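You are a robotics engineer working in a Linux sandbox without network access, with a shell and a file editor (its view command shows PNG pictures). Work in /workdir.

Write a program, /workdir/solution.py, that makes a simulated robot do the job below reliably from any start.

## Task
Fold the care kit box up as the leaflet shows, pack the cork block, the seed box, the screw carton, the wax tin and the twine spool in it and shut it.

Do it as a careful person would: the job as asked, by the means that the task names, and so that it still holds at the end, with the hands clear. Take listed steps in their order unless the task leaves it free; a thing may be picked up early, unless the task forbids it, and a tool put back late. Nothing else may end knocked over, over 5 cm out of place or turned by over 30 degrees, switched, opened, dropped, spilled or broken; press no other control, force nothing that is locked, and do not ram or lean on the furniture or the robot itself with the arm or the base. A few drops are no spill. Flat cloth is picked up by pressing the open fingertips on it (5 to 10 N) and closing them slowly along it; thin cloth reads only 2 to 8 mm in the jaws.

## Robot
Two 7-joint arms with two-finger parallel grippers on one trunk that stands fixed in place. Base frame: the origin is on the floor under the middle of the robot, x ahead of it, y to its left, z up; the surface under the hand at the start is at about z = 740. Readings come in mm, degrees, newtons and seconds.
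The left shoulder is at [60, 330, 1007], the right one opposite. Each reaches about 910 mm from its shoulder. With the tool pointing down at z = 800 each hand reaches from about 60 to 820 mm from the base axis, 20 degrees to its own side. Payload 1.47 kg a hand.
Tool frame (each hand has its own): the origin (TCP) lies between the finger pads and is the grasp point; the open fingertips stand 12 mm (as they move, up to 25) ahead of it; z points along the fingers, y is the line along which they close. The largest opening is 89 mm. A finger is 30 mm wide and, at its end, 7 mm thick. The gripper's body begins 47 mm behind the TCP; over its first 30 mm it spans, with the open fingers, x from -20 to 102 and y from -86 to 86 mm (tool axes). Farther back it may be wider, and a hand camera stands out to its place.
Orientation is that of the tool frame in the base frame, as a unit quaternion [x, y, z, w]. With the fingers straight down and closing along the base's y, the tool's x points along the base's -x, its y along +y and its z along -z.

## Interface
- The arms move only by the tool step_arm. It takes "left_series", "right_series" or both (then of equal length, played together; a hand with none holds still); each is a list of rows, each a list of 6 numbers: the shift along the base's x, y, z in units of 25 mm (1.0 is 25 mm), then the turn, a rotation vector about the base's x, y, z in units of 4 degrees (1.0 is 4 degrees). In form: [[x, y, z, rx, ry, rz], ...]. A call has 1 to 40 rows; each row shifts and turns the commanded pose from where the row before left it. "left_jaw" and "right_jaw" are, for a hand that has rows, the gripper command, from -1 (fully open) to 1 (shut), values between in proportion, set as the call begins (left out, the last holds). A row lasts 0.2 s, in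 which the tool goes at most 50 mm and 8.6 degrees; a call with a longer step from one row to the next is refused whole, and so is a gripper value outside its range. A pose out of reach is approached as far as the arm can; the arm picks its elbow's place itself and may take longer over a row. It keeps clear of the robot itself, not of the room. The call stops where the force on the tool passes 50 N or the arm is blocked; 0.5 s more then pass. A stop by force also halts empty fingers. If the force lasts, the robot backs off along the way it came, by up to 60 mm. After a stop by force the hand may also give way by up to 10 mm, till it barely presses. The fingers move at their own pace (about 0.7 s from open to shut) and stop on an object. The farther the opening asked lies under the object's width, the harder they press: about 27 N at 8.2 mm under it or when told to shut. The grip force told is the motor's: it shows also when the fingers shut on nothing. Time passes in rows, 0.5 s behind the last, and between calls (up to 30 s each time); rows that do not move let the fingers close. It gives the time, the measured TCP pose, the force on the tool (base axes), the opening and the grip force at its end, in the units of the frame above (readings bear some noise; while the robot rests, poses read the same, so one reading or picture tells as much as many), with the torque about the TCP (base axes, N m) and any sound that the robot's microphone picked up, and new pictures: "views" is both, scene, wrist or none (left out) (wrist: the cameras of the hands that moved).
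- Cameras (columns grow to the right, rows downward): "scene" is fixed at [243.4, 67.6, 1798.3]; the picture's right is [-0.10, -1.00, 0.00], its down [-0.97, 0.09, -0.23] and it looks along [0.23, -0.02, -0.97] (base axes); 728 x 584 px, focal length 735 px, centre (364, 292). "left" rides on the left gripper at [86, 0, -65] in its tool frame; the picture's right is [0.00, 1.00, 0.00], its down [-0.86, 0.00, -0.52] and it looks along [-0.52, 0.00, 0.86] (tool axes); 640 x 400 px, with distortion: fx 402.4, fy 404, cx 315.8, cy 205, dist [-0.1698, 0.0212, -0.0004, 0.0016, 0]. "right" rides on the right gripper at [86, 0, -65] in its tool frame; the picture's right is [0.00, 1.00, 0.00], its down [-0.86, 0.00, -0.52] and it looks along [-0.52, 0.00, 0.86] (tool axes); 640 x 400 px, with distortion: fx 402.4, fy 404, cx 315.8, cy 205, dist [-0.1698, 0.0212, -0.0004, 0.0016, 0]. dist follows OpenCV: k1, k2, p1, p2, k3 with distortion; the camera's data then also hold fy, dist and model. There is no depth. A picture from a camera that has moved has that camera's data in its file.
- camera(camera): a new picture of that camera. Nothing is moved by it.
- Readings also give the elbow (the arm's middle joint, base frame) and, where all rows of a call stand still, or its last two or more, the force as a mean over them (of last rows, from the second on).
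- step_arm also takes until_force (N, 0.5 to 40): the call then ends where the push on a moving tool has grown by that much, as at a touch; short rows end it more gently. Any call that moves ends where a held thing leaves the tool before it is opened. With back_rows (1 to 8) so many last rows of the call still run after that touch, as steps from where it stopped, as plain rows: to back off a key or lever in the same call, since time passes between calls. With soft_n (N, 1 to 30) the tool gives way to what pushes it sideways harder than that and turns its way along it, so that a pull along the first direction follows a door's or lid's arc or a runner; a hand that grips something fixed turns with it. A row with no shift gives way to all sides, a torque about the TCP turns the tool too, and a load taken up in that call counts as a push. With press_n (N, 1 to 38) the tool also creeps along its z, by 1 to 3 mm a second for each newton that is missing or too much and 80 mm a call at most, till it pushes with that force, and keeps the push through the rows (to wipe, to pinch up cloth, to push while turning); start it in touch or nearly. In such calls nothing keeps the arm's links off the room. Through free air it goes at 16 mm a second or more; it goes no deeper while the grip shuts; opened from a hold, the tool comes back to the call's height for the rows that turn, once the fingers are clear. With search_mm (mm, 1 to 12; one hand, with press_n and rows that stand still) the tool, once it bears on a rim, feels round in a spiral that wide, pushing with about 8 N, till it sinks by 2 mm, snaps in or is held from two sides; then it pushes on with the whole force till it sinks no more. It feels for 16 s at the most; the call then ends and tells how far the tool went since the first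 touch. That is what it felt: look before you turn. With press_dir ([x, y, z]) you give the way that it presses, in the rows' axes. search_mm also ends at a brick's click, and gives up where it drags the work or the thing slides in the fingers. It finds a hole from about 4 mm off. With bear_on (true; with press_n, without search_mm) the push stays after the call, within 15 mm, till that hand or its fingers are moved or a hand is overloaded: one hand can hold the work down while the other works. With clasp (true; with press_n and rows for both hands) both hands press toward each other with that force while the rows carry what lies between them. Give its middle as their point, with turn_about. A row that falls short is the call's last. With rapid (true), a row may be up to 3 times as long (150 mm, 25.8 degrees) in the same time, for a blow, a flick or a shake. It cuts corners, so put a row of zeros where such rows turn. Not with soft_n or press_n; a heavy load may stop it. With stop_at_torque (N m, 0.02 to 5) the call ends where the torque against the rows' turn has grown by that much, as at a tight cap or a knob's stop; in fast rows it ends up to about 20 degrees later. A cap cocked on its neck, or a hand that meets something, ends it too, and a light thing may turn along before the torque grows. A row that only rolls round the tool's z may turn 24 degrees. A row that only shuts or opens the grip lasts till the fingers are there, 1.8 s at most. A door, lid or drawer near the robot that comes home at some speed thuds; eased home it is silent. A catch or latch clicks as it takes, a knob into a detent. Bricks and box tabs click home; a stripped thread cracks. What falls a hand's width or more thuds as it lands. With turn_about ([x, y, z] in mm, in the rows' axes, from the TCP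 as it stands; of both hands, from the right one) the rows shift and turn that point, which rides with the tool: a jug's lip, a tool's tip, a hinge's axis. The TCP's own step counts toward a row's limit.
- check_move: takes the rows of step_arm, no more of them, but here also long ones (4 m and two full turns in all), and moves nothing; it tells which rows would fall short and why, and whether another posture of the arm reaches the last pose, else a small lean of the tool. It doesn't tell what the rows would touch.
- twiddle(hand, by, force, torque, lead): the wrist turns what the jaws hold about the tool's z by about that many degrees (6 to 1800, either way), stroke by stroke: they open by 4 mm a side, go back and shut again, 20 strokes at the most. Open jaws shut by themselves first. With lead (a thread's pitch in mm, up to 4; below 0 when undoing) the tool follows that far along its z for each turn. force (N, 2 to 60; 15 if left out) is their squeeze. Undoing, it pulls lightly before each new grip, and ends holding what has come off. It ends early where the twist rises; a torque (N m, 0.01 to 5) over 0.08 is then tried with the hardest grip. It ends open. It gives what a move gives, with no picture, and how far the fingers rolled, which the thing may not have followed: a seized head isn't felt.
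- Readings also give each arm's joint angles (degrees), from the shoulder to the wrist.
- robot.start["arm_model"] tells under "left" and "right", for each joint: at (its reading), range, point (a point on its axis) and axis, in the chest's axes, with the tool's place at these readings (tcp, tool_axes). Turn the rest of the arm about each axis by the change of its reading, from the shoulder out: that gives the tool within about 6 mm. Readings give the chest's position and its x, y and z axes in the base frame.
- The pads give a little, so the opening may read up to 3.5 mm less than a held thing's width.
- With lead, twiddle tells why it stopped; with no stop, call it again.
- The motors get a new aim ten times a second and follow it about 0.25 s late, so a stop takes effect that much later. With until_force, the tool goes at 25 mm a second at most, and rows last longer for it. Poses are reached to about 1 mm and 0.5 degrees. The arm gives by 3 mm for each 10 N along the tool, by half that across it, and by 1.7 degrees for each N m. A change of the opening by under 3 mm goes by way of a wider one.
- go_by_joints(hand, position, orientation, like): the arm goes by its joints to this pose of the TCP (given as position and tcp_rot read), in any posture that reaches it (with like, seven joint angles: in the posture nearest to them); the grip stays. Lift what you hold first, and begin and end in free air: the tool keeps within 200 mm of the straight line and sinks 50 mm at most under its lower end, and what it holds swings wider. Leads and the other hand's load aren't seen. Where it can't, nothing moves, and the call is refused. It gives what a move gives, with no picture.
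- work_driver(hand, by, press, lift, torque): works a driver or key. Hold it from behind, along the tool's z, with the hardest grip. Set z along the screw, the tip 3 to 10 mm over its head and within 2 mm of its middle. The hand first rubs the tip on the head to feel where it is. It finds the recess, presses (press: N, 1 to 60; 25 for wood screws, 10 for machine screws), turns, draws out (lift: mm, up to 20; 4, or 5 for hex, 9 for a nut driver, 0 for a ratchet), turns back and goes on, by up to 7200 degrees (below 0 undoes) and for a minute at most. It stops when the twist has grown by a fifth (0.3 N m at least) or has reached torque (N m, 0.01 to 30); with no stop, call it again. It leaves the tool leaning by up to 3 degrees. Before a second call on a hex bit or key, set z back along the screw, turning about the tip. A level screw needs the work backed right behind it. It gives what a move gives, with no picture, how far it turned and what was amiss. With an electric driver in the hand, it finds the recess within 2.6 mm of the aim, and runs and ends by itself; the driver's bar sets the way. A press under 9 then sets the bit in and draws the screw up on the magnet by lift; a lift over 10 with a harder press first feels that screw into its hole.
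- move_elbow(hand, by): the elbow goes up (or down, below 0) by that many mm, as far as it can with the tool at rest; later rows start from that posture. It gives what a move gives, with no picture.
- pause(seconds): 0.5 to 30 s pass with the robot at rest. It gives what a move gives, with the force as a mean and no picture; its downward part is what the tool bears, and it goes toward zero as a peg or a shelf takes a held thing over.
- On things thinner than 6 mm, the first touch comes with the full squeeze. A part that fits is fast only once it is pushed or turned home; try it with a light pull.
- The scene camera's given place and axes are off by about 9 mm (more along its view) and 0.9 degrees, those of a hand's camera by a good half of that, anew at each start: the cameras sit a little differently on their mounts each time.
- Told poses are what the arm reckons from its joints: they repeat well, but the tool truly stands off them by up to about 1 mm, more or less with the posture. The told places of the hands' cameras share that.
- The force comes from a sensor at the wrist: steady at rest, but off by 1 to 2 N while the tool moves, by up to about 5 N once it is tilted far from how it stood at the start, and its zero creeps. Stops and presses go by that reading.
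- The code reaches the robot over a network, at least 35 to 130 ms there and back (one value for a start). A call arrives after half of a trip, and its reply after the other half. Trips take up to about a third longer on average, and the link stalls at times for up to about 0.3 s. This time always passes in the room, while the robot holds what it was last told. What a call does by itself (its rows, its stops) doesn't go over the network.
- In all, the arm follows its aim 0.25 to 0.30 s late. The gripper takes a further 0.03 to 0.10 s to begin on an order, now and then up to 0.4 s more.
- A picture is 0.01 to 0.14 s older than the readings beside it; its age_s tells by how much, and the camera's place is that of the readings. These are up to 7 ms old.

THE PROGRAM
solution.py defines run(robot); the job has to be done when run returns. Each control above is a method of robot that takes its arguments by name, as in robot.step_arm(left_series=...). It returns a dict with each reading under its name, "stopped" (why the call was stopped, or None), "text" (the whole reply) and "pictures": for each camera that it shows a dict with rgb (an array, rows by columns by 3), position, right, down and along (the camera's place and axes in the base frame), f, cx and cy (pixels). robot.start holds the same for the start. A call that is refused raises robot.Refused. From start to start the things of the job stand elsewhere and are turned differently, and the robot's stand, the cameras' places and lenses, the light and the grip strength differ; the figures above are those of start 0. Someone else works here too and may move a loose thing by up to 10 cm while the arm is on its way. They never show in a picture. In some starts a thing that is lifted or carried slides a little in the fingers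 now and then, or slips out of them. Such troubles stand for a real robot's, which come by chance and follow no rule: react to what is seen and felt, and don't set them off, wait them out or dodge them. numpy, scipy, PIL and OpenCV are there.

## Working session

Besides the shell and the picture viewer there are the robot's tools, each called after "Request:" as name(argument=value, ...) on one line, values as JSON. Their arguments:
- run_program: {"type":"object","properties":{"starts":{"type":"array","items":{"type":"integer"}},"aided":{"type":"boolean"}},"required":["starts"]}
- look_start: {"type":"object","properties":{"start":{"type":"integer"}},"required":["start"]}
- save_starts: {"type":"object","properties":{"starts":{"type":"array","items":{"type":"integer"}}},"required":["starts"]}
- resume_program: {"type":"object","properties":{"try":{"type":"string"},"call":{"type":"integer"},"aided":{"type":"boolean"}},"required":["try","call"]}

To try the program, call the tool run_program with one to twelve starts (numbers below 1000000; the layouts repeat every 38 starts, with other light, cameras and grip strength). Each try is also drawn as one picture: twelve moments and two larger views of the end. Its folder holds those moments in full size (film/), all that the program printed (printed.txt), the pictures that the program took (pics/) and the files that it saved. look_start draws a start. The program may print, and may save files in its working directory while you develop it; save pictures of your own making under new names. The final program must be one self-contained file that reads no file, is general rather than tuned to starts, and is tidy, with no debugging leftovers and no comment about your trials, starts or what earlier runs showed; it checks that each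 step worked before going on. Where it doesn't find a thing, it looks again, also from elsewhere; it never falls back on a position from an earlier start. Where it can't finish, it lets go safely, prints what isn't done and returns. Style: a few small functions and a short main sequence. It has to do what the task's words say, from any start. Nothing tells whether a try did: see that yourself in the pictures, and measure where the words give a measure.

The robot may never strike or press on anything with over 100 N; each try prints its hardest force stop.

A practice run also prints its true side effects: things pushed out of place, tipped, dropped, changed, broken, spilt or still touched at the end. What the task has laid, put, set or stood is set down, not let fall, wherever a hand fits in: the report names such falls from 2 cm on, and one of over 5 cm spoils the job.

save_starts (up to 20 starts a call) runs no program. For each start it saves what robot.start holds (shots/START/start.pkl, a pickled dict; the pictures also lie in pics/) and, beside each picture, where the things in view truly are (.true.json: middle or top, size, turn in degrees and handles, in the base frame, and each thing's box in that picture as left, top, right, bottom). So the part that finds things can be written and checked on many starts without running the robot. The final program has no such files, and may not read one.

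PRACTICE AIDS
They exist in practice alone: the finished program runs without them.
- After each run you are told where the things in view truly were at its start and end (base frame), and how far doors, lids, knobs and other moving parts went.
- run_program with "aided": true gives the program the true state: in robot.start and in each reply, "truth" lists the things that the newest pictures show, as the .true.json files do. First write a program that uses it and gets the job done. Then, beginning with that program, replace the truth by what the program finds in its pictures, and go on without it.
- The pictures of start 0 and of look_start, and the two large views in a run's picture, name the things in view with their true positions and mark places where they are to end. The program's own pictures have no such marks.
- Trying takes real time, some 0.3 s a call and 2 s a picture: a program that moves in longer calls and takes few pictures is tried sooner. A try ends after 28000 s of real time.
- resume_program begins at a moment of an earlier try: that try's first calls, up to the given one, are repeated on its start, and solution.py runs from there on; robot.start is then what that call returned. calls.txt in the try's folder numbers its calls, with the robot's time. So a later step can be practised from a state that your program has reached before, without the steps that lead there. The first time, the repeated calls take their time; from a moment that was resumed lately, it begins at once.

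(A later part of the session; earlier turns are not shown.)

View /tmp/a.png

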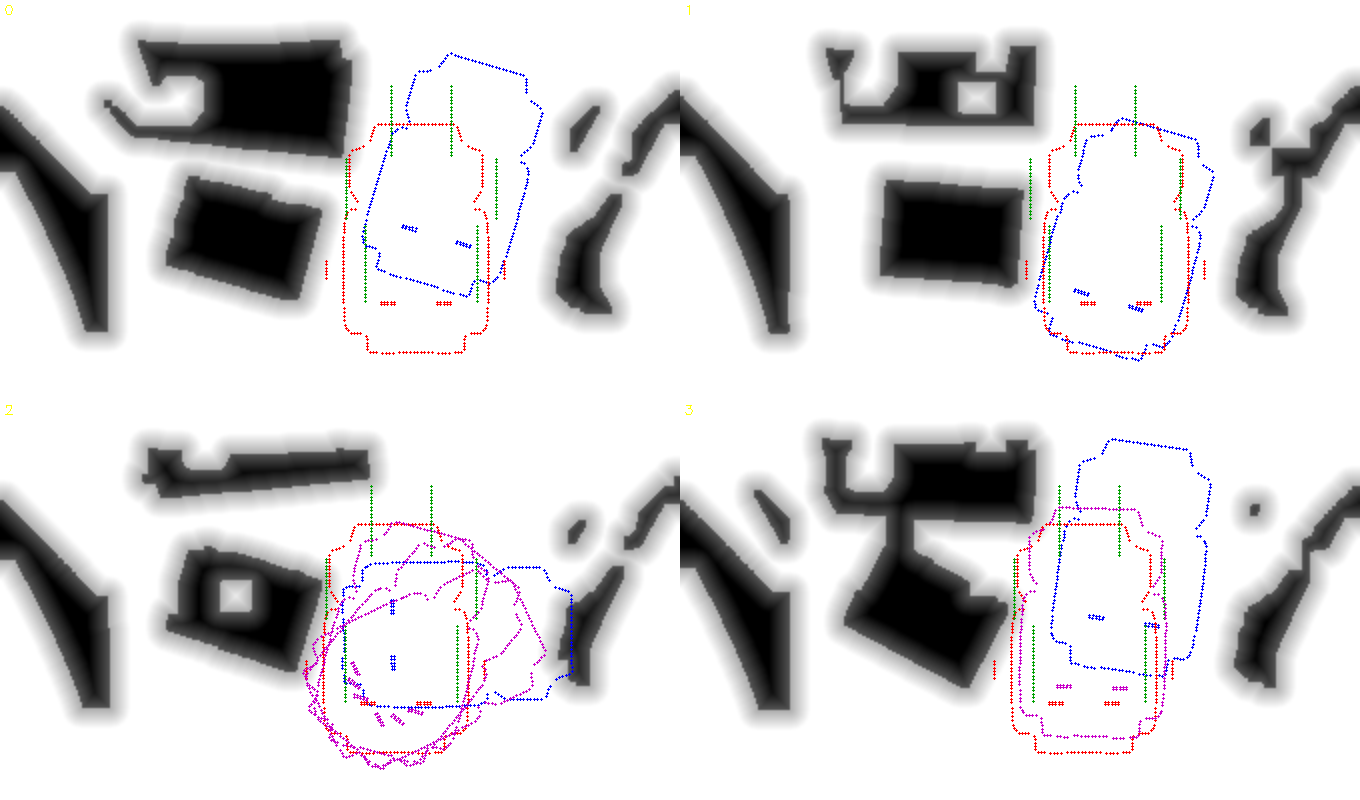

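```bash
cd /workdir && ls -la . src my
```

```text
.:
total 48
drwxr-xr-x  8 agent agent 4096 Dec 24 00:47 .
drwxr-xr-x 22 root  root  4096 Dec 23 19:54 ..
drwxr-xr-x  2 agent agent 4096 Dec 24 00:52 my
drwxr-xr-x  2 agent agent 4096 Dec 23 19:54 pics
drwxr-xr-x 51 agent agent 4096 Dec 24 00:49 runs
drwxr-xr-x 30 agent agent 4096 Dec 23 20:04 shots
-rw-r--r--  1 agent agent 6651 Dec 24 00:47 solution.py
drwxr-xr-x  2 agent agent 4096 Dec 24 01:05 src
drwxr-xr-x  3 agent agent 4096 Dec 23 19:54 start0

my:
total 16384
drwxr-xr-x 2 agent agent    4096 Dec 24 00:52 .
drwxr-xr-x 8 agent agent    4096 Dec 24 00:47 ..
-rw-r--r-- 1 agent agent 6391323 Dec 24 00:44 a.png
-rw-r--r-- 1 agent agent 2312478 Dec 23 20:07 b.png
-rw-r--r-- 1 agent agent    1601 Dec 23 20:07 cam.py
-rw-r--r-- 1 agent agent    2934 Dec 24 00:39 close_ok.py
-rw-r--r-- 1 agent agent    2934 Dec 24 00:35 e1.py
-rw-r--r-- 1 agent agent   11403 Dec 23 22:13 lib.py
-rw-r--r-- 1 agent agent     838 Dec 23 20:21 maps.py
-rw-r--r-- 1 agent agent     659 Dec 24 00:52 off.py
-rw-r--r-- 1 agent agent 3369559 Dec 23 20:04 s1.png
-rw-r--r-- 1 agent agent 4652613 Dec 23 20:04 s2.png
-rw-r--r-- 1 agent agent     796 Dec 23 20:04 sheet.py

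src:
total 64
drwxr-xr-x 2 agent agent 4096 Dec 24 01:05 .
drwxr-xr-x 8 agent agent 4096 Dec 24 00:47 ..
-rw-r--r-- 1 agent agent 8296 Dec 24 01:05 a_rig.py
-rw-r--r-- 1 agent agent 7515 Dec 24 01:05 b_view.py
-rw-r--r-- 1 agent agent 2096 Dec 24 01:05 c_model.py
-rw-r--r-- 1 agent agent 3247 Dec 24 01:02 d_ground.py
-rw-r--r-- 1 agent agent 7224 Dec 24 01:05 e_job.py
-rw-r--r-- 1 agent agent 9862 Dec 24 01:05 f_fold.py
-rw-r--r-- 1 agent agent 4504 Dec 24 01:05 g_goods.py
```

```bash
cd /workdir && cat src/a_rig.py src/b_view.py
```

```text
"""Fold the care kit box, pack the five goods in it and shut it.

Lengths are in mm, angles in degrees. In the box's frame u runs from the middle
of its base toward the lid, v to the left and w up from the table.
"""
import cv2
import numpy as np
from scipy.optimize import least_squares
from scipy.spatial.transform import Rotation

TABLE = 740.0
CARD = 2.7
TIP = 24.5            # shut fingertips, ahead of the TCP
HALF_FINGER = 15.0
WRIST = 240.0         # wrist, behind the TCP
REACH = 700.0         # wrist, from the shoulder
ALONG, ACROSS, UP = np.eye(3)
SIDE = {"left": 1, "right": -1}
OTHER = {"left": "right", "right": "left"}
SHOULDER = {"left": np.array([60.0, 330.0, 1007.0]), "right": np.array([60.0, -330.0, 1007.0])}


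class Trouble(Exception):
    """A step of the job could not be done."""


# ---------------------------------------------------------------- geometry

def unit(vector):
    return np.asarray(vector, float) / np.linalg.norm(vector)


def turn(axis, angle):
    return Rotation.from_rotvec(unit(axis) * np.radians(angle)).as_matrix()


def heading(angle):
    return turn(UP, angle)[:, 0]


def bearing(vector):
    return np.degrees(np.arctan2(vector[1], vector[0]))


def wrap(angle, period=360):
    return (angle + period / 2) % period - period / 2


def down(azimuth):
    """Tool axes with the fingers straight down and the camera toward this azimuth."""
    return turn(UP, azimuth) @ np.diag([1.0, -1.0, -1.0])


def outward(hand):
    return down(90 * SIDE[hand])


def tip_ahead(gap):
    """How far the fingertips stand ahead of the TCP at this opening."""
    return 25 - 13 * ((gap - 12) / 77) ** 2


class Frame:
    """A place and a heading on the table."""

    def __init__(self, x, y, yaw=0.0):
        self.x, self.y, self.yaw = x, y, yaw
        self.origin = np.array([x, y, TABLE])
        self.axes = turn(UP, yaw)

    def point(self, local):
        return self.origin + np.asarray(local, float) @ self.axes.T

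    def local(self, point):
        return (np.asarray(point, float) - self.origin) @ self.axes

    def tips(self, local, tool):
        """The pose that has the middle of the shut fingertips at this point."""
        return self.point(local - TIP * tool[:, 2]), self.axes @ tool

    def nose(self, local, tool, ahead=TIP):
        """The pose that has the fingertips' edge that faces away from the camera at this point."""
        return self.point(local - ahead * tool[:, 2] + HALF_FINGER * tool[:, 0]), self.axes @ tool

    def pad(self, local, tool, gap):
        """The pose that has the tip of the pad that is nearer to the robot at this point."""
        across = tool[:, 1] * np.sign(tool[0, 1])
        return self.point(local - tip_ahead(gap) * tool[:, 2] + gap / 2 * across), self.axes @ tool


ROOM = Frame(0.0, 0.0)


def roll(hand, position, tool):
    """The camera's azimuth, counted from the way that the arm points."""
    return wrap(bearing(tool[:, 0]) - bearing(position - SHOULDER[hand]))


def within_reach(hand, position, tool):
    """Lean the tool about its fingertips as little as the arm's reach needs."""
    tips = position + TIP * tool[:, 2]
    axis = np.cross(UP, SHOULDER[hand] - position)
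    for lean in range(26):
        leaned = turn(axis, lean) @ tool
        if np.linalg.norm(tips - (TIP + WRIST) * leaned[:, 2] - SHOULDER[hand]) <= REACH:
            break
    return tips - TIP * leaned[:, 2], leaned


def row(shift, spin=(0, 0, 0)):
    return [*(np.asarray(shift, float) / 25), *(np.asarray(spin, float) / 4)]


STILL = row((0, 0, 0))


# ---------------------------------------------------------------- the robot

class Rig:
    """The robot, its latest readings and what is known of its hand cameras."""

    def __init__(self, robot):
        self.robot = robot
        self.now = robot.start
        self.clicks = 0
        self.mounts = {hand: np.zeros(6) for hand in SIDE}

    def call(self, control, **arguments):
        self.now = getattr(self.robot, control)(**arguments)
        self.clicks += sum(line.count("click") for line in self.now["text"].splitlines() if "heard" in line)
        return self.now["stopped"]

    def pose(self, hand):
        tool = Rotation.from_quat(self.now[hand + "_tcp_rot"]).as_matrix()
        return np.array(self.now[hand + "_position"], float), tool

    def tips(self, hand):
        position, tool = self.pose(hand)
        return position + TIP * tool[:, 2]

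    def force(self, hand):
        return np.array(self.now[hand + "_contact_force"], float)

    def gap(self, hand):
        return self.now[hand + "_finger_gap"]

    def look(self, hand):
        view = View(self.robot.camera(camera=hand)["pictures"][hand], hand, self.mounts[hand])
        view.hide_fingers(*self.pose(hand), self.gap(hand))
        return view

    def settle(self, hand, position, tool):
        """Go by the joints to a pose, with the elbow up and the wrist unwound."""
        side = SIDE[hand]
        like = [-side * bearing(position - SHOULDER[hand]), 15, 0, 110, 0, 60, side * roll(hand, position, tool)]
        self.call("go_by_joints", hand=hand, position=position.tolist(),
                  orientation=Rotation.from_matrix(tool).as_quat().tolist(), like=[float(a) for a in like])

    def rows(self, paths, mm, degrees):
        """Rows that take each hand through its poses, the hands keeping in step."""
        at = {hand: self.pose(hand) for hand in paths}
        rows = {hand: [] for hand in paths}
        for k in range(max(map(len, paths.values()))):
            legs = {}
            for hand, path in paths.items():
                goal = within_reach(hand, *path[min(k, len(path) - 1)])
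                spin = Rotation.from_matrix(goal[1] @ at[hand][1].T).as_rotvec()
                legs[hand] = goal[0] - at[hand][0], np.degrees(spin)
                at[hand] = goal
            count = 1 + int(max(max(np.linalg.norm(shift) / mm, np.linalg.norm(spin) / degrees)
                                for shift, spin in legs.values()))
            for hand, (shift, spin) in legs.items():
                rows[hand] += [row(shift / count, spin / count)] * count
        return rows

    def play(self, rows, gap=None, **options):
        """Play the rows; tell why they were stopped, if they were."""
        for first in range(0, len(next(iter(rows.values()))), 40):
            arguments = {hand + "_series": series[first:first + 40] for hand, series in rows.items()}
            if gap is not None and first == 0:
                arguments.update({hand + "_jaw": float(np.clip(1 - gap / 44.5, -1, 1)) for hand in rows})
            stopped = self.call("step_arm", **arguments, **options)
            if stopped:
                return stopped
        return None

    def attempt(self, paths, mm=40, degrees=8, gap=None, rest=0, **options):
        rows = self.rows(paths, mm, degrees)
        return self.play({hand: series + [STILL] * rest for hand, series in rows.items()}, gap, **options)

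    def move(self, paths, **options):
        """Move along the paths to their end, also when card slides out of the fingers on the way."""
        stopped = self.attempt(paths, **options)
        if stopped and "left the tool" in stopped:
            nearest = {hand: np.argmin([np.linalg.norm(pose[0] - self.pose(hand)[0]) for pose in path])
                       for hand, path in paths.items()}
            stopped = self.attempt({hand: path[nearest[hand]:] for hand, path in paths.items()}, **options)
        if stopped:
            raise Trouble(stopped)

    def swing(self, hand, position, tool):
        """A path to a pose on which the wrist rolls the way that its joint allows."""
        start, now = self.pose(hand)
        change = roll(hand, position, tool) - roll(hand, start, now)
        steps = [(start + (position - start) * share, turn(UP, change * share) @ now) for share in (1 / 3, 2 / 3)]
        return {hand: (steps if abs(change) > 120 else []) + [(position, tool)]}

    def grip(self, hand, gap):
        self.play({hand: [STILL] * 4}, gap)
        return self.gap(hand)

    def press(self, hand, newtons, direction, rows, **options):
        stopped = self.play({hand: rows}, press_n=newtons, press_dir=unit(direction).tolist(), **options)
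        if stopped:
            raise Trouble(stopped)


# ---------------------------------------------------------------- pictures

class View:
    """A hand camera's picture; mount corrects the camera's place and axes, in its own axes."""

    def __init__(self, picture, hand, mount):
        self.picture, self.hand = picture, hand
        self.rgb = np.array(picture["rgb"], np.float32)
        self.place(mount)

    def place(self, mount):
        told = np.column_stack([self.picture[axis] for axis in ("right", "down", "along")])
        self.position = self.picture["position"] + told @ mount[:3]
        self.axes = told @ Rotation.from_rotvec(np.radians(mount[3:])).as_matrix()

    def pixels(self, points):
        seen = (points - self.position) @ self.axes
        depth = np.maximum(seen[..., 2], 1.0)
        x, y = seen[..., 0] / depth, seen[..., 1] / depth
        k1, k2, p1, p2, k3 = self.picture["dist"]
        r = np.minimum(x * x + y * y, 1.6)
        bend = 1 + r * (k1 + r * (k2 + r * k3))
        column = x * bend + 2 * p1 * x * y + p2 * (r + 2 * x * x)
        line = y * bend + 2 * p2 * x * y + p1 * (r + 2 * y * y)
        return np.stack([self.picture["cx"] + self.picture["f"] * column,
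                         self.picture["cy"] + self.picture["fy"] * line], -1)

    def hide_fingers(self, position, tool, gap):
        for side in (-1, 1):
            corners = np.array([(x, side * y, z) for x in (-19, 19) for y in (gap / 2 - 4, gap / 2 + 20)
                                for z in (-25, tip_ahead(gap) + 4)])
            outline = cv2.convexHull(self.pixels(position + corners @ tool.T).astype(np.int32))
            cv2.fillConvexPoly(self.rgb, outline, (np.nan,) * 3)

    def colours(self, points, blur=0.7):
        """The colours at a 2-D array of points; NaN where the picture doesn't show them."""
        pixels = np.clip(self.pixels(points), -50, 5000).astype(np.float32)
        smooth = cv2.GaussianBlur(self.rgb, (0, 0), blur)
        return cv2.remap(smooth, pixels, None, cv2.INTER_LINEAR, borderValue=(np.nan,) * 3)

    def brightness(self, points, blur=0.7):
        return self.colours(points, blur).mean(-1) + 10


def tint(colours):
    """Warmth, greenness and lightness, on a log scale."""
    red, green, blue = np.moveaxis(np.log(colours + 5), -1, 0)
    return np.stack([red - blue, green - (red + blue) / 2, (red + green + blue) / 3], -1)


def grid(xs, ys, height):
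    return np.stack(np.broadcast_arrays(xs[:, None], ys[None, :], TABLE + height), -1)


# ---------------------------------------------------------------- finding outlines

def edge_points(lines, height=CARD, spacing=7):
    """Rows of point and normal along lines (u0, v0, u1, v1) that have the brighter side on their left."""
    rows = []
    for u0, v0, u1, v1 in lines:
        count = max(1, round(np.hypot(u1 - u0, v1 - v0) / spacing))
        for share in (np.arange(count) + 0.5) / count:
            rows.append([u0 + share * (u1 - u0), v0 + share * (v1 - v0), height, *unit([v1 - v0, u0 - u1, 0])])
    return np.array(rows)


def mirrored(edges):
    return edges * [1, -1, 1, 1, -1, 1]


def both_sides(edges):
    return np.vstack([edges, mirrored(edges)])


def slopes(views, xs, ys, height):
    """How clearly the level plane at this height gets brighter along x and along y."""
    total, count = 0.0, 0.0
    for view in views:
        light = np.log(view.brightness(grid(xs, ys, height), blur=0.7 * (xs[1] - xs[0])))
        slope = np.array(np.gradient(light))
        slope /= np.hypot(*slope) + 0.08
        total, count = total + np.nan_to_num(slope), count + np.isfinite(slope)
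    return (total / np.maximum(count, 1)).astype(np.float32)


def search(views, edges, around, span, yaws, step):
    """The frame, within span of a place, in which the pictures show these edges best."""
    inner = int(span / step)
    outer = inner + int(np.hypot(edges[:, 0], edges[:, 1]).max() / step) + 2
    offsets = step * np.arange(-outer, outer + 1)
    maps = {w: slopes(views, around.x + offsets, around.y + offsets, w) for w in set(edges[:, 2])}
    best, size = (-np.inf, None), 2 * inner + 1
    for yaw in yaws:
        axes = turn(UP, yaw)
        cells = np.round(edges[:, :3] @ axes.T / step).astype(int) + outer - inner
        score = np.zeros((size, size), np.float32)
        for (i, j, _), (nx, ny, _), w in zip(cells, (edges[:, 3:] @ axes.T).tolist(), edges[:, 2]):
            score -= nx * maps[w][0, i:i + size, j:j + size] + ny * maps[w][1, i:i + size, j:j + size]
        i, j = np.unravel_index(score.argmax(), score.shape)
        if score[i, j] > best[0]:
            best = score[i, j], Frame(around.x + (i - inner) * step, around.y + (j - inner) * step, yaw)
    return best[1]


def trace(view, edges, frame, window):
    """For each edge point: how far along its normal the edge shows (NaN if it doesn't), and if it is in sight."""
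    steps = np.arange(-window - 1.5, window + 1.6, 0.25)
    light = view.brightness(frame.point(edges[:, None, :3] + steps[:, None] * edges[:, None, 3:]))
    in_sight = np.isfinite(light).all(1)
    light = np.nan_to_num(light, nan=1.0)
    inside, outside = light[:, :-12], light[:, 12:]
    peak = (inside - outside + light[:, 4:-8] - light[:, 8:-4]).argmax(1)
    clear = (inside / outside)[np.arange(len(peak)), peak] > 1.15
    found = in_sight & clear & (peak > 0) & (peak < inside.shape[1] - 1)
    return np.where(found, steps[peak + 6], np.nan), in_sight & (light.max(1) > 55)


def refine(views, edges, frame, mounts=None, windows=(4, 2.5)):
    """Fit the frame to the traced edges; with mounts given, fit the cameras' mounts as well."""
    hands = list(mounts or ())
    for window in windows:
        marks = []
        for view in views:
            offset = trace(view, edges, frame, window)[0]
            model, offset = edges[np.isfinite(offset)], offset[np.isfinite(offset), None]
            spots = model[:, :3] + offset * model[:, 3:]
            pixels = view.pixels(frame.point(spots))
            along = view.pixels(frame.point(spots + np.cross(model[:, 3:], UP))) - pixels
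            across = along[:, ::-1] * [1, -1] / np.linalg.norm(along, axis=1, keepdims=True)
            marks.append((view, model[:, :3], pixels, across))

        def misfit(values):
            for k, hand in enumerate(hands):
                for view in views:
                    if view.hand == hand:
                        view.place(values[3 + 6 * k:9 + 6 * k])
            moved = Frame(*values[:3])
            errors = [((view.pixels(moved.point(points)) - pixels) * across).sum(1)
                      for view, points, pixels, across in marks]
            return np.concatenate(errors + [(values - first) * 0.05])

        first = np.concatenate([[frame.x, frame.y, frame.yaw]] + [mounts[hand] for hand in hands])
        values = least_squares(misfit, first, loss="cauchy", f_scale=window / 3, x_scale="jac").x
        misfit(values)
        frame = Frame(*values[:3])
        for k, hand in enumerate(hands):
            mounts[hand] = values[3 + 6 * k:9 + 6 * k]
    return frame


def agreement(views, edges, frame):
    """The share of the edge points in sight that lie on an edge, in the direction where it is least."""
    matched, seen = np.zeros(2), np.zeros(2)
    for view in views:
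        offset, in_sight = trace(view, edges, frame, 3.5)
        matched += (edges[np.abs(np.nan_to_num(offset, nan=9)) < 1.8, 3:5] ** 2).sum(0)
        seen += (edges[in_sight, 3:5] ** 2).sum(0)
    return (matched / np.maximum(seen, 8)).min()
```

```bash
cd /workdir && cat src/c_model.py src/d_ground.py src/e_job.py
```

```text
# ---------------------------------------------------------------- the box

# The left half of each panel's cut edge while it lies flat.
CUTS = {
    "flap": edge_points([(290.6, 0, 290.6, 79), (287.9, 81.7, 256.8, 92.2)]),
    "wing": edge_points([(247.6, 101.7, 236.7, 129.6), (231.7, 132.2, 162.7, 132.2),
                         (158.8, 130.4, 146.7, 124), (146.7, 124, 134.2, 115.1)]),
    "back ear": edge_points([(121.9, 116, 121.9, 132), (117.3, 135.2, 101.1, 143.2), (97, 142.9, 72, 142.9)]),
    "side": edge_points([(69, 145, -69, 145)]),
    "front ear": edge_points([(-73, 142.9, -104, 142.9), (-108.1, 142.1, -124.1, 134.1), (-126.4, 132, -126.4, 107)]),
    "inner wall": edge_points([(-129.3, 98.7, -163.3, 96.2), (-164.8, 95, -164.8, 76),
                               (-167.8, 70, -167.8, 42), (-164.8, 36, -164.8, 0)]),
    "slot": edge_points([(-65, 73, -65, 40), (-69.4, 40, -69.4, 73)]),
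}
BLANK = both_sides(np.vstack(list(CUTS.values())))
TRAY = both_sides(np.vstack([edge_points([(66, 103, -60, 103), (-66, 95, -66, 0)], height=45),
                             edge_points([(-66, 95, -66, 0)])]))
BACK_HINGE = np.array([74, 0, CARD / 2])
FLAP_HINGE = np.array([256, 0, CARD / 2])
WALL, LID, FLAP = 43.3, 138.7, 35.0


def slant(angle):
    """The direction that rises from u toward w by this angle."""
    return np.array([np.cos(np.radians(angle)), 0, np.sin(np.radians(angle))])


def on_lid(wall, lid, along):
    """The point this far along the lid, with the back wall and the lid folded by these angles."""
    return BACK_HINGE + WALL * slant(wall) + along * slant(wall + lid)


def flanks(*lines):
    """Points along lines on the left of the box, and their twins on the right."""
    return both_sides(edge_points(lines, height=0))[:, :3]


# What the box and the hands need of the table at each stage.
TRAY_ROOM = np.vstack([BLANK[:, :3], flanks((20, 178, -20, 178))])
LID_ROOM = flanks((-76, 110, 130, 110), (130, 132, 290, 132), (180, 166, 216, 166), (290, 50, 420, 50))
PACKING_ROOM = flanks((-76, 112, 80, 112), (90, 150, 215, 150), (215, 60, 360, 60))


# ---------------------------------------------------------------- the table

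class Ground:
    """The table as the survey shows it: its wood's colour, its front edge and the room between things."""

    STEP = 4.0
    XS, YS = np.arange(200, 1000, STEP), np.arange(-720, 640, STEP)

    def __init__(self, views, blank):
        beside = blank.point(BLANK[:, :3] + 12 * BLANK[:, 3:])[None]
        self.wood = {hand: np.nanmedian([tint(view.colours(beside)) for view in views if view.hand == hand], (0, 1, 2))
                     for hand in SIDE}
        cells = grid(self.XS, self.YS, 0)
        tints = np.array([tint(view.colours(cells, blur=2)) - self.wood[view.hand] for view in views])
        seen = np.isfinite(tints[..., 0]).sum(0)
        bare = ((tints[..., 0] > -0.17) & (np.abs(tints[..., 1]) < 0.11)).sum(0) >= 0.4 * seen
        u, v, _ = np.moveaxis(blank.local(cells), -1, 0)
        counted = (seen > 0) & ((np.abs(u - 62) > 235) | (np.abs(v) > 150))
        share = (bare & counted).sum(1) / np.maximum(counted.sum(1), 1)
        first = 3 + np.argmax((share[6:] + share[5:-1] - share[1:-5] - share[:-6])[:80])
        self.edge = self.XS[first]
        bare[:first + 3] = True
        things = cv2.morphologyEx((~bare).astype(np.uint8), cv2.MORPH_OPEN, np.ones((4, 4)))
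        things = cv2.morphologyEx(things, cv2.MORPH_CLOSE, np.ones((15, 15)))
        self.room = self.STEP * (cv2.distanceTransform(1 - things, cv2.DIST_L2, 5)
                                 - cv2.distanceTransform(things, cv2.DIST_L2, 5))

    def clearance(self, points):
        """How far these points are from the nearest thing; below 0 inside one."""
        i = np.clip(np.round((points[..., 0] - self.XS[0]) / self.STEP).astype(int), 0, len(self.XS) - 1)
        j = np.clip(np.round((points[..., 1] - self.YS[0]) / self.STEP).astype(int), 0, len(self.YS) - 1)
        return self.room[i, j]

    def place(self, x, outline):
        """The frame at this x that keeps the outline clear of things, as near to both arms as may be."""
        def cost(frame):
            return abs(frame.y + 140) + 10 * max(0, 10 - self.clearance(frame.point(outline)).min())
        return min((Frame(x, y) for y in np.arange(-320, -60, self.STEP)), key=cost)

    def waypoint(self, start, goal):
        """A frame on the way from start to goal that the blank can be slid to in one go."""
        shift, spin = np.array([goal.x - start.x, goal.y - start.y]), wrap(goal.yaw - start.yaw)
        share = min(1, 150 / (np.linalg.norm(shift) + 1e-6), 25 / (abs(spin) + 1e-6))
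        if share == 1:
            return goal

        def cost(aside):
            x, y = [start.x, start.y] + share * shift + aside
            frames = [Frame(start.x + part * (x - start.x), start.y + part * (y - start.y),
                            start.yaw + part * share * spin) for part in (0.5, 1)]
            overlap = sum(max(0, 10 - self.clearance(frame.point(BLANK[::3, :3])).min()) for frame in frames)
            return np.linalg.norm(aside) + 10 * overlap + 10 * max(0, self.edge + 40 - x), frames[1]
        asides = [np.array([dx, dy]) for dx in range(-80, 81, 10) for dy in range(-80, 81, 10)]
        return min(map(cost, asides), key=lambda pair: pair[0])[1]


# ---------------------------------------------------------------- the job's state

TRAVEL = 66           # fingertips pass over everything that stands on the table
LOOK = 146
FORWARD, BACKWARD = down(0), down(180)
SURVEY = {"right": [(400, -200, 275, 180), (480, -120, 195, 90), (560, -200, 235, 0), (500, -260, 125, -90)],
          "left": [(420, 200, 275, 180), (400, -80, 235, 180), (450, -150, 155, -90), (520, -60, 195, 0),
                   (500, -40, 115, 90)]}
PARKED = {"right": ROOM.tips((480, -480, 180), outward("right")), "left": ROOM.tips((480, 200, 180), outward("left"))}


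class Job:
    """The robot, the table, where the box stands and what has been done to it."""

    def __init__(self, robot):
        self.rig = Rig(robot)
        self.ground = None
        self.box = None
        self.flat = {(panel, hand) for panel in CUTS for hand in SIDE}
        self.packed = {}

    def edges(self):
        flat = [CUTS[panel] if hand == "left" else mirrored(CUTS[panel]) for panel, hand in sorted(self.flat)]
        return np.vstack(flat + ([] if ("slot", "left") in self.flat else [TRAY]))

    def go(self, hand, points, tool=None, **options):
        """Take the fingertips through points of the box's frame."""
        tool = outward(hand) if tool is None else tool
        self.rig.move({hand: [self.box.tips(point, tool) for point in points]}, **options)

    def rise(self, *hands, height=TRAVEL):
        paths = {}
        for hand in hands:
            position, tool = self.rig.pose(hand)
            paths[hand] = [(position + UP * max(0, TABLE + height - self.rig.tips(hand)[2]), tool)]
        self.rig.move(paths)

    def hover(self, hand, u, v, height=LOOK):
        """The path up and over to a place beside or above the box."""
        position, tool = self.rig.pose(hand)
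        clear = position + UP * max(0, TABLE + TRAVEL - self.rig.tips(hand)[2]), tool
        return {hand: [clear, self.box.tips((u, v, height), outward(hand))]}

    def recognise(self, view):
        """Find the box anew in a picture, near where it stood or else farther off."""
        edges = self.edges()
        for span, spin, step in ((12, 5, 1.5), (140, 45, 3)):
            yaws = self.box.yaw + np.arange(-spin, spin + 0.1, step / 2)
            found = refine([view], edges, search([view], edges, self.box, span, yaws, step))
            if agreement([view], edges, found) > 0.5:
                self.box = found
                return True
        return False

    def locate(self, hand, u, v):
        """Look at the box from above this place, and from higher up if it doesn't show."""
        for height in (LOOK, LOOK + 110):
            self.rig.move(self.hover(hand, u, v, height))
            view = self.rig.look(hand)
            if self.recognise(view):
                return view
        raise Trouble("the box is not to be seen")

    def bear_on(self, hand, newtons, against=(0, 0, 0), rows=9):
        """Press down and keep pressing; the slant toward the shoulder makes up for the arm's give."""
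        inward = unit((SHOULDER[hand] - self.rig.tips(hand)) * [1, 1, 0])
        self.rig.press(hand, newtons, 0.3 * inward + self.box.axes @ against - UP, [STILL] * rows, bear_on=True)
        if self.rig.force(hand)[2] < newtons / 2 or abs(self.rig.tips(hand)[2] - TABLE) > 10:
            raise Trouble("the %s hand doesn't hold the box down" % hand)

    def hold(self, hand, u, v, against):
        """Pin the box to the table with shut fingers, braced against a push that is to come."""
        self.rig.move(self.hover(hand, u, v, TRAVEL), gap=0)
        self.go(hand, [(u, v, 8.5)])
        self.bear_on(hand, 35, against)


# ---------------------------------------------------------------- finding and placing the blank

def survey(job):
    """Look at the table with both hands; find the blank, the cameras' mounts and the free room."""
    rig = job.rig
    for shift in ((0, 0, 0), (40, 40, 30)):
        poses = {hand: [ROOM.tips(np.add(stop[:3], shift), down(stop[3])) for stop in SURVEY[hand]] for hand in SIDE}
        for hand in SIDE:
            rig.settle(hand, *poses[hand][0])
        views = []
        for hand in ("right", "left"):
            for pose in poses[hand]:
                rig.move({hand: [pose]}, gap=89)
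                views.append(rig.look(hand))
            if hand == "right":
                rig.move({hand: [PARKED[hand]]})
        blank = search(views, BLANK[::2], Frame(540, -100), 320, range(-180, 180, 3), 4)
        blank = refine(views, BLANK, blank, rig.mounts, windows=(10, 7, 4, 2.5, 2))
        if all(agreement([view for view in views if view.hand == hand], BLANK, blank) > 0.5 for hand in SIDE):
            job.box, job.ground = blank, Ground(views, blank)
            return
        rig.mounts = {hand: np.zeros(6) for hand in SIDE}
    raise Trouble("the flat box is not to be seen")


def is_near(frame, goal, mm, degrees):
    return np.linalg.norm(frame.origin - goal.origin) < mm and abs(wrap(frame.yaw - goal.yaw)) < degrees


def slide_blank(job, goal):
    """Slide the blank under two fingertips, each pressing on one of its small panels."""
    spots = [(u, v * SIDE[hand], 0) for panel, u, v in (("front ear", -98, 123), ("back ear", 96, 123), ("wing", 198, 114))
             for hand in SIDE if (panel, hand) in job.flat]

    def cost(pair):
        left, right = (np.array([job.box.point(spot), goal.point(spot)]) for spot in pair)
        far = max(np.linalg.norm(left - SHOULDER["left"], axis=1).max(), np.linalg.norm(right - SHOULDER["right"], axis=1).max())
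        overhang = job.ground.edge + 28 - min(left[:, 0].min(), right[:, 0].min())
        crowding = 150 - (left[:, 1] - right[:, 1]).min()
        return max(far, 700) - 0.3 * np.linalg.norm(left[0] - right[0]) + 20 * max(0, overhang, crowding)

    pair = dict(zip(SIDE, min(((left, right) for left in spots for right in spots), key=cost)))

    def poses(frame, height):
        return {hand: ROOM.tips(frame.point(spot) + UP * (height - TABLE), outward(hand)) for hand, spot in pair.items()}

    job.rig.move({hand: [poses(job.box, TRAVEL)[hand], poses(job.box, 6)[hand]] for hand in pair}, gap=0)
    way = [Frame(job.box.x + part * (goal.x - job.box.x), job.box.y + part * (goal.y - job.box.y),
                 job.box.yaw + part * wrap(goal.yaw - job.box.yaw)) for part in (0.5, 1)]
    rows = job.rig.rows({hand: [poses(frame, 6)[hand] for frame in way] for hand in pair}, mm=8, degrees=3)
    job.rig.play({hand: [STILL] * 5 + series for hand, series in rows.items()}, press_n=14, press_dir=[0, 0, -1])
    job.box = goal
    job.rise(*pair)


def place_blank(job):
    """Bring the blank square in front of the robot, where both hands reach all round it."""
    goal = job.ground.place(max(460, job.ground.edge + 50), TRAY_ROOM)
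    for _ in range(12):
        if is_near(job.box, goal, 16, 4) and job.ground.clearance(job.box.point(TRAY_ROOM)).min() > 2:
            return
        slide_blank(job, job.ground.waypoint(job.box, goal))
        job.locate("right", *job.box.local(job.box.point((40, 0, 0)) - 130 * ACROSS)[:2])
    if not is_near(job.box, goal, 30, 10):
        raise Trouble("the flat box doesn't slide into reach")
```

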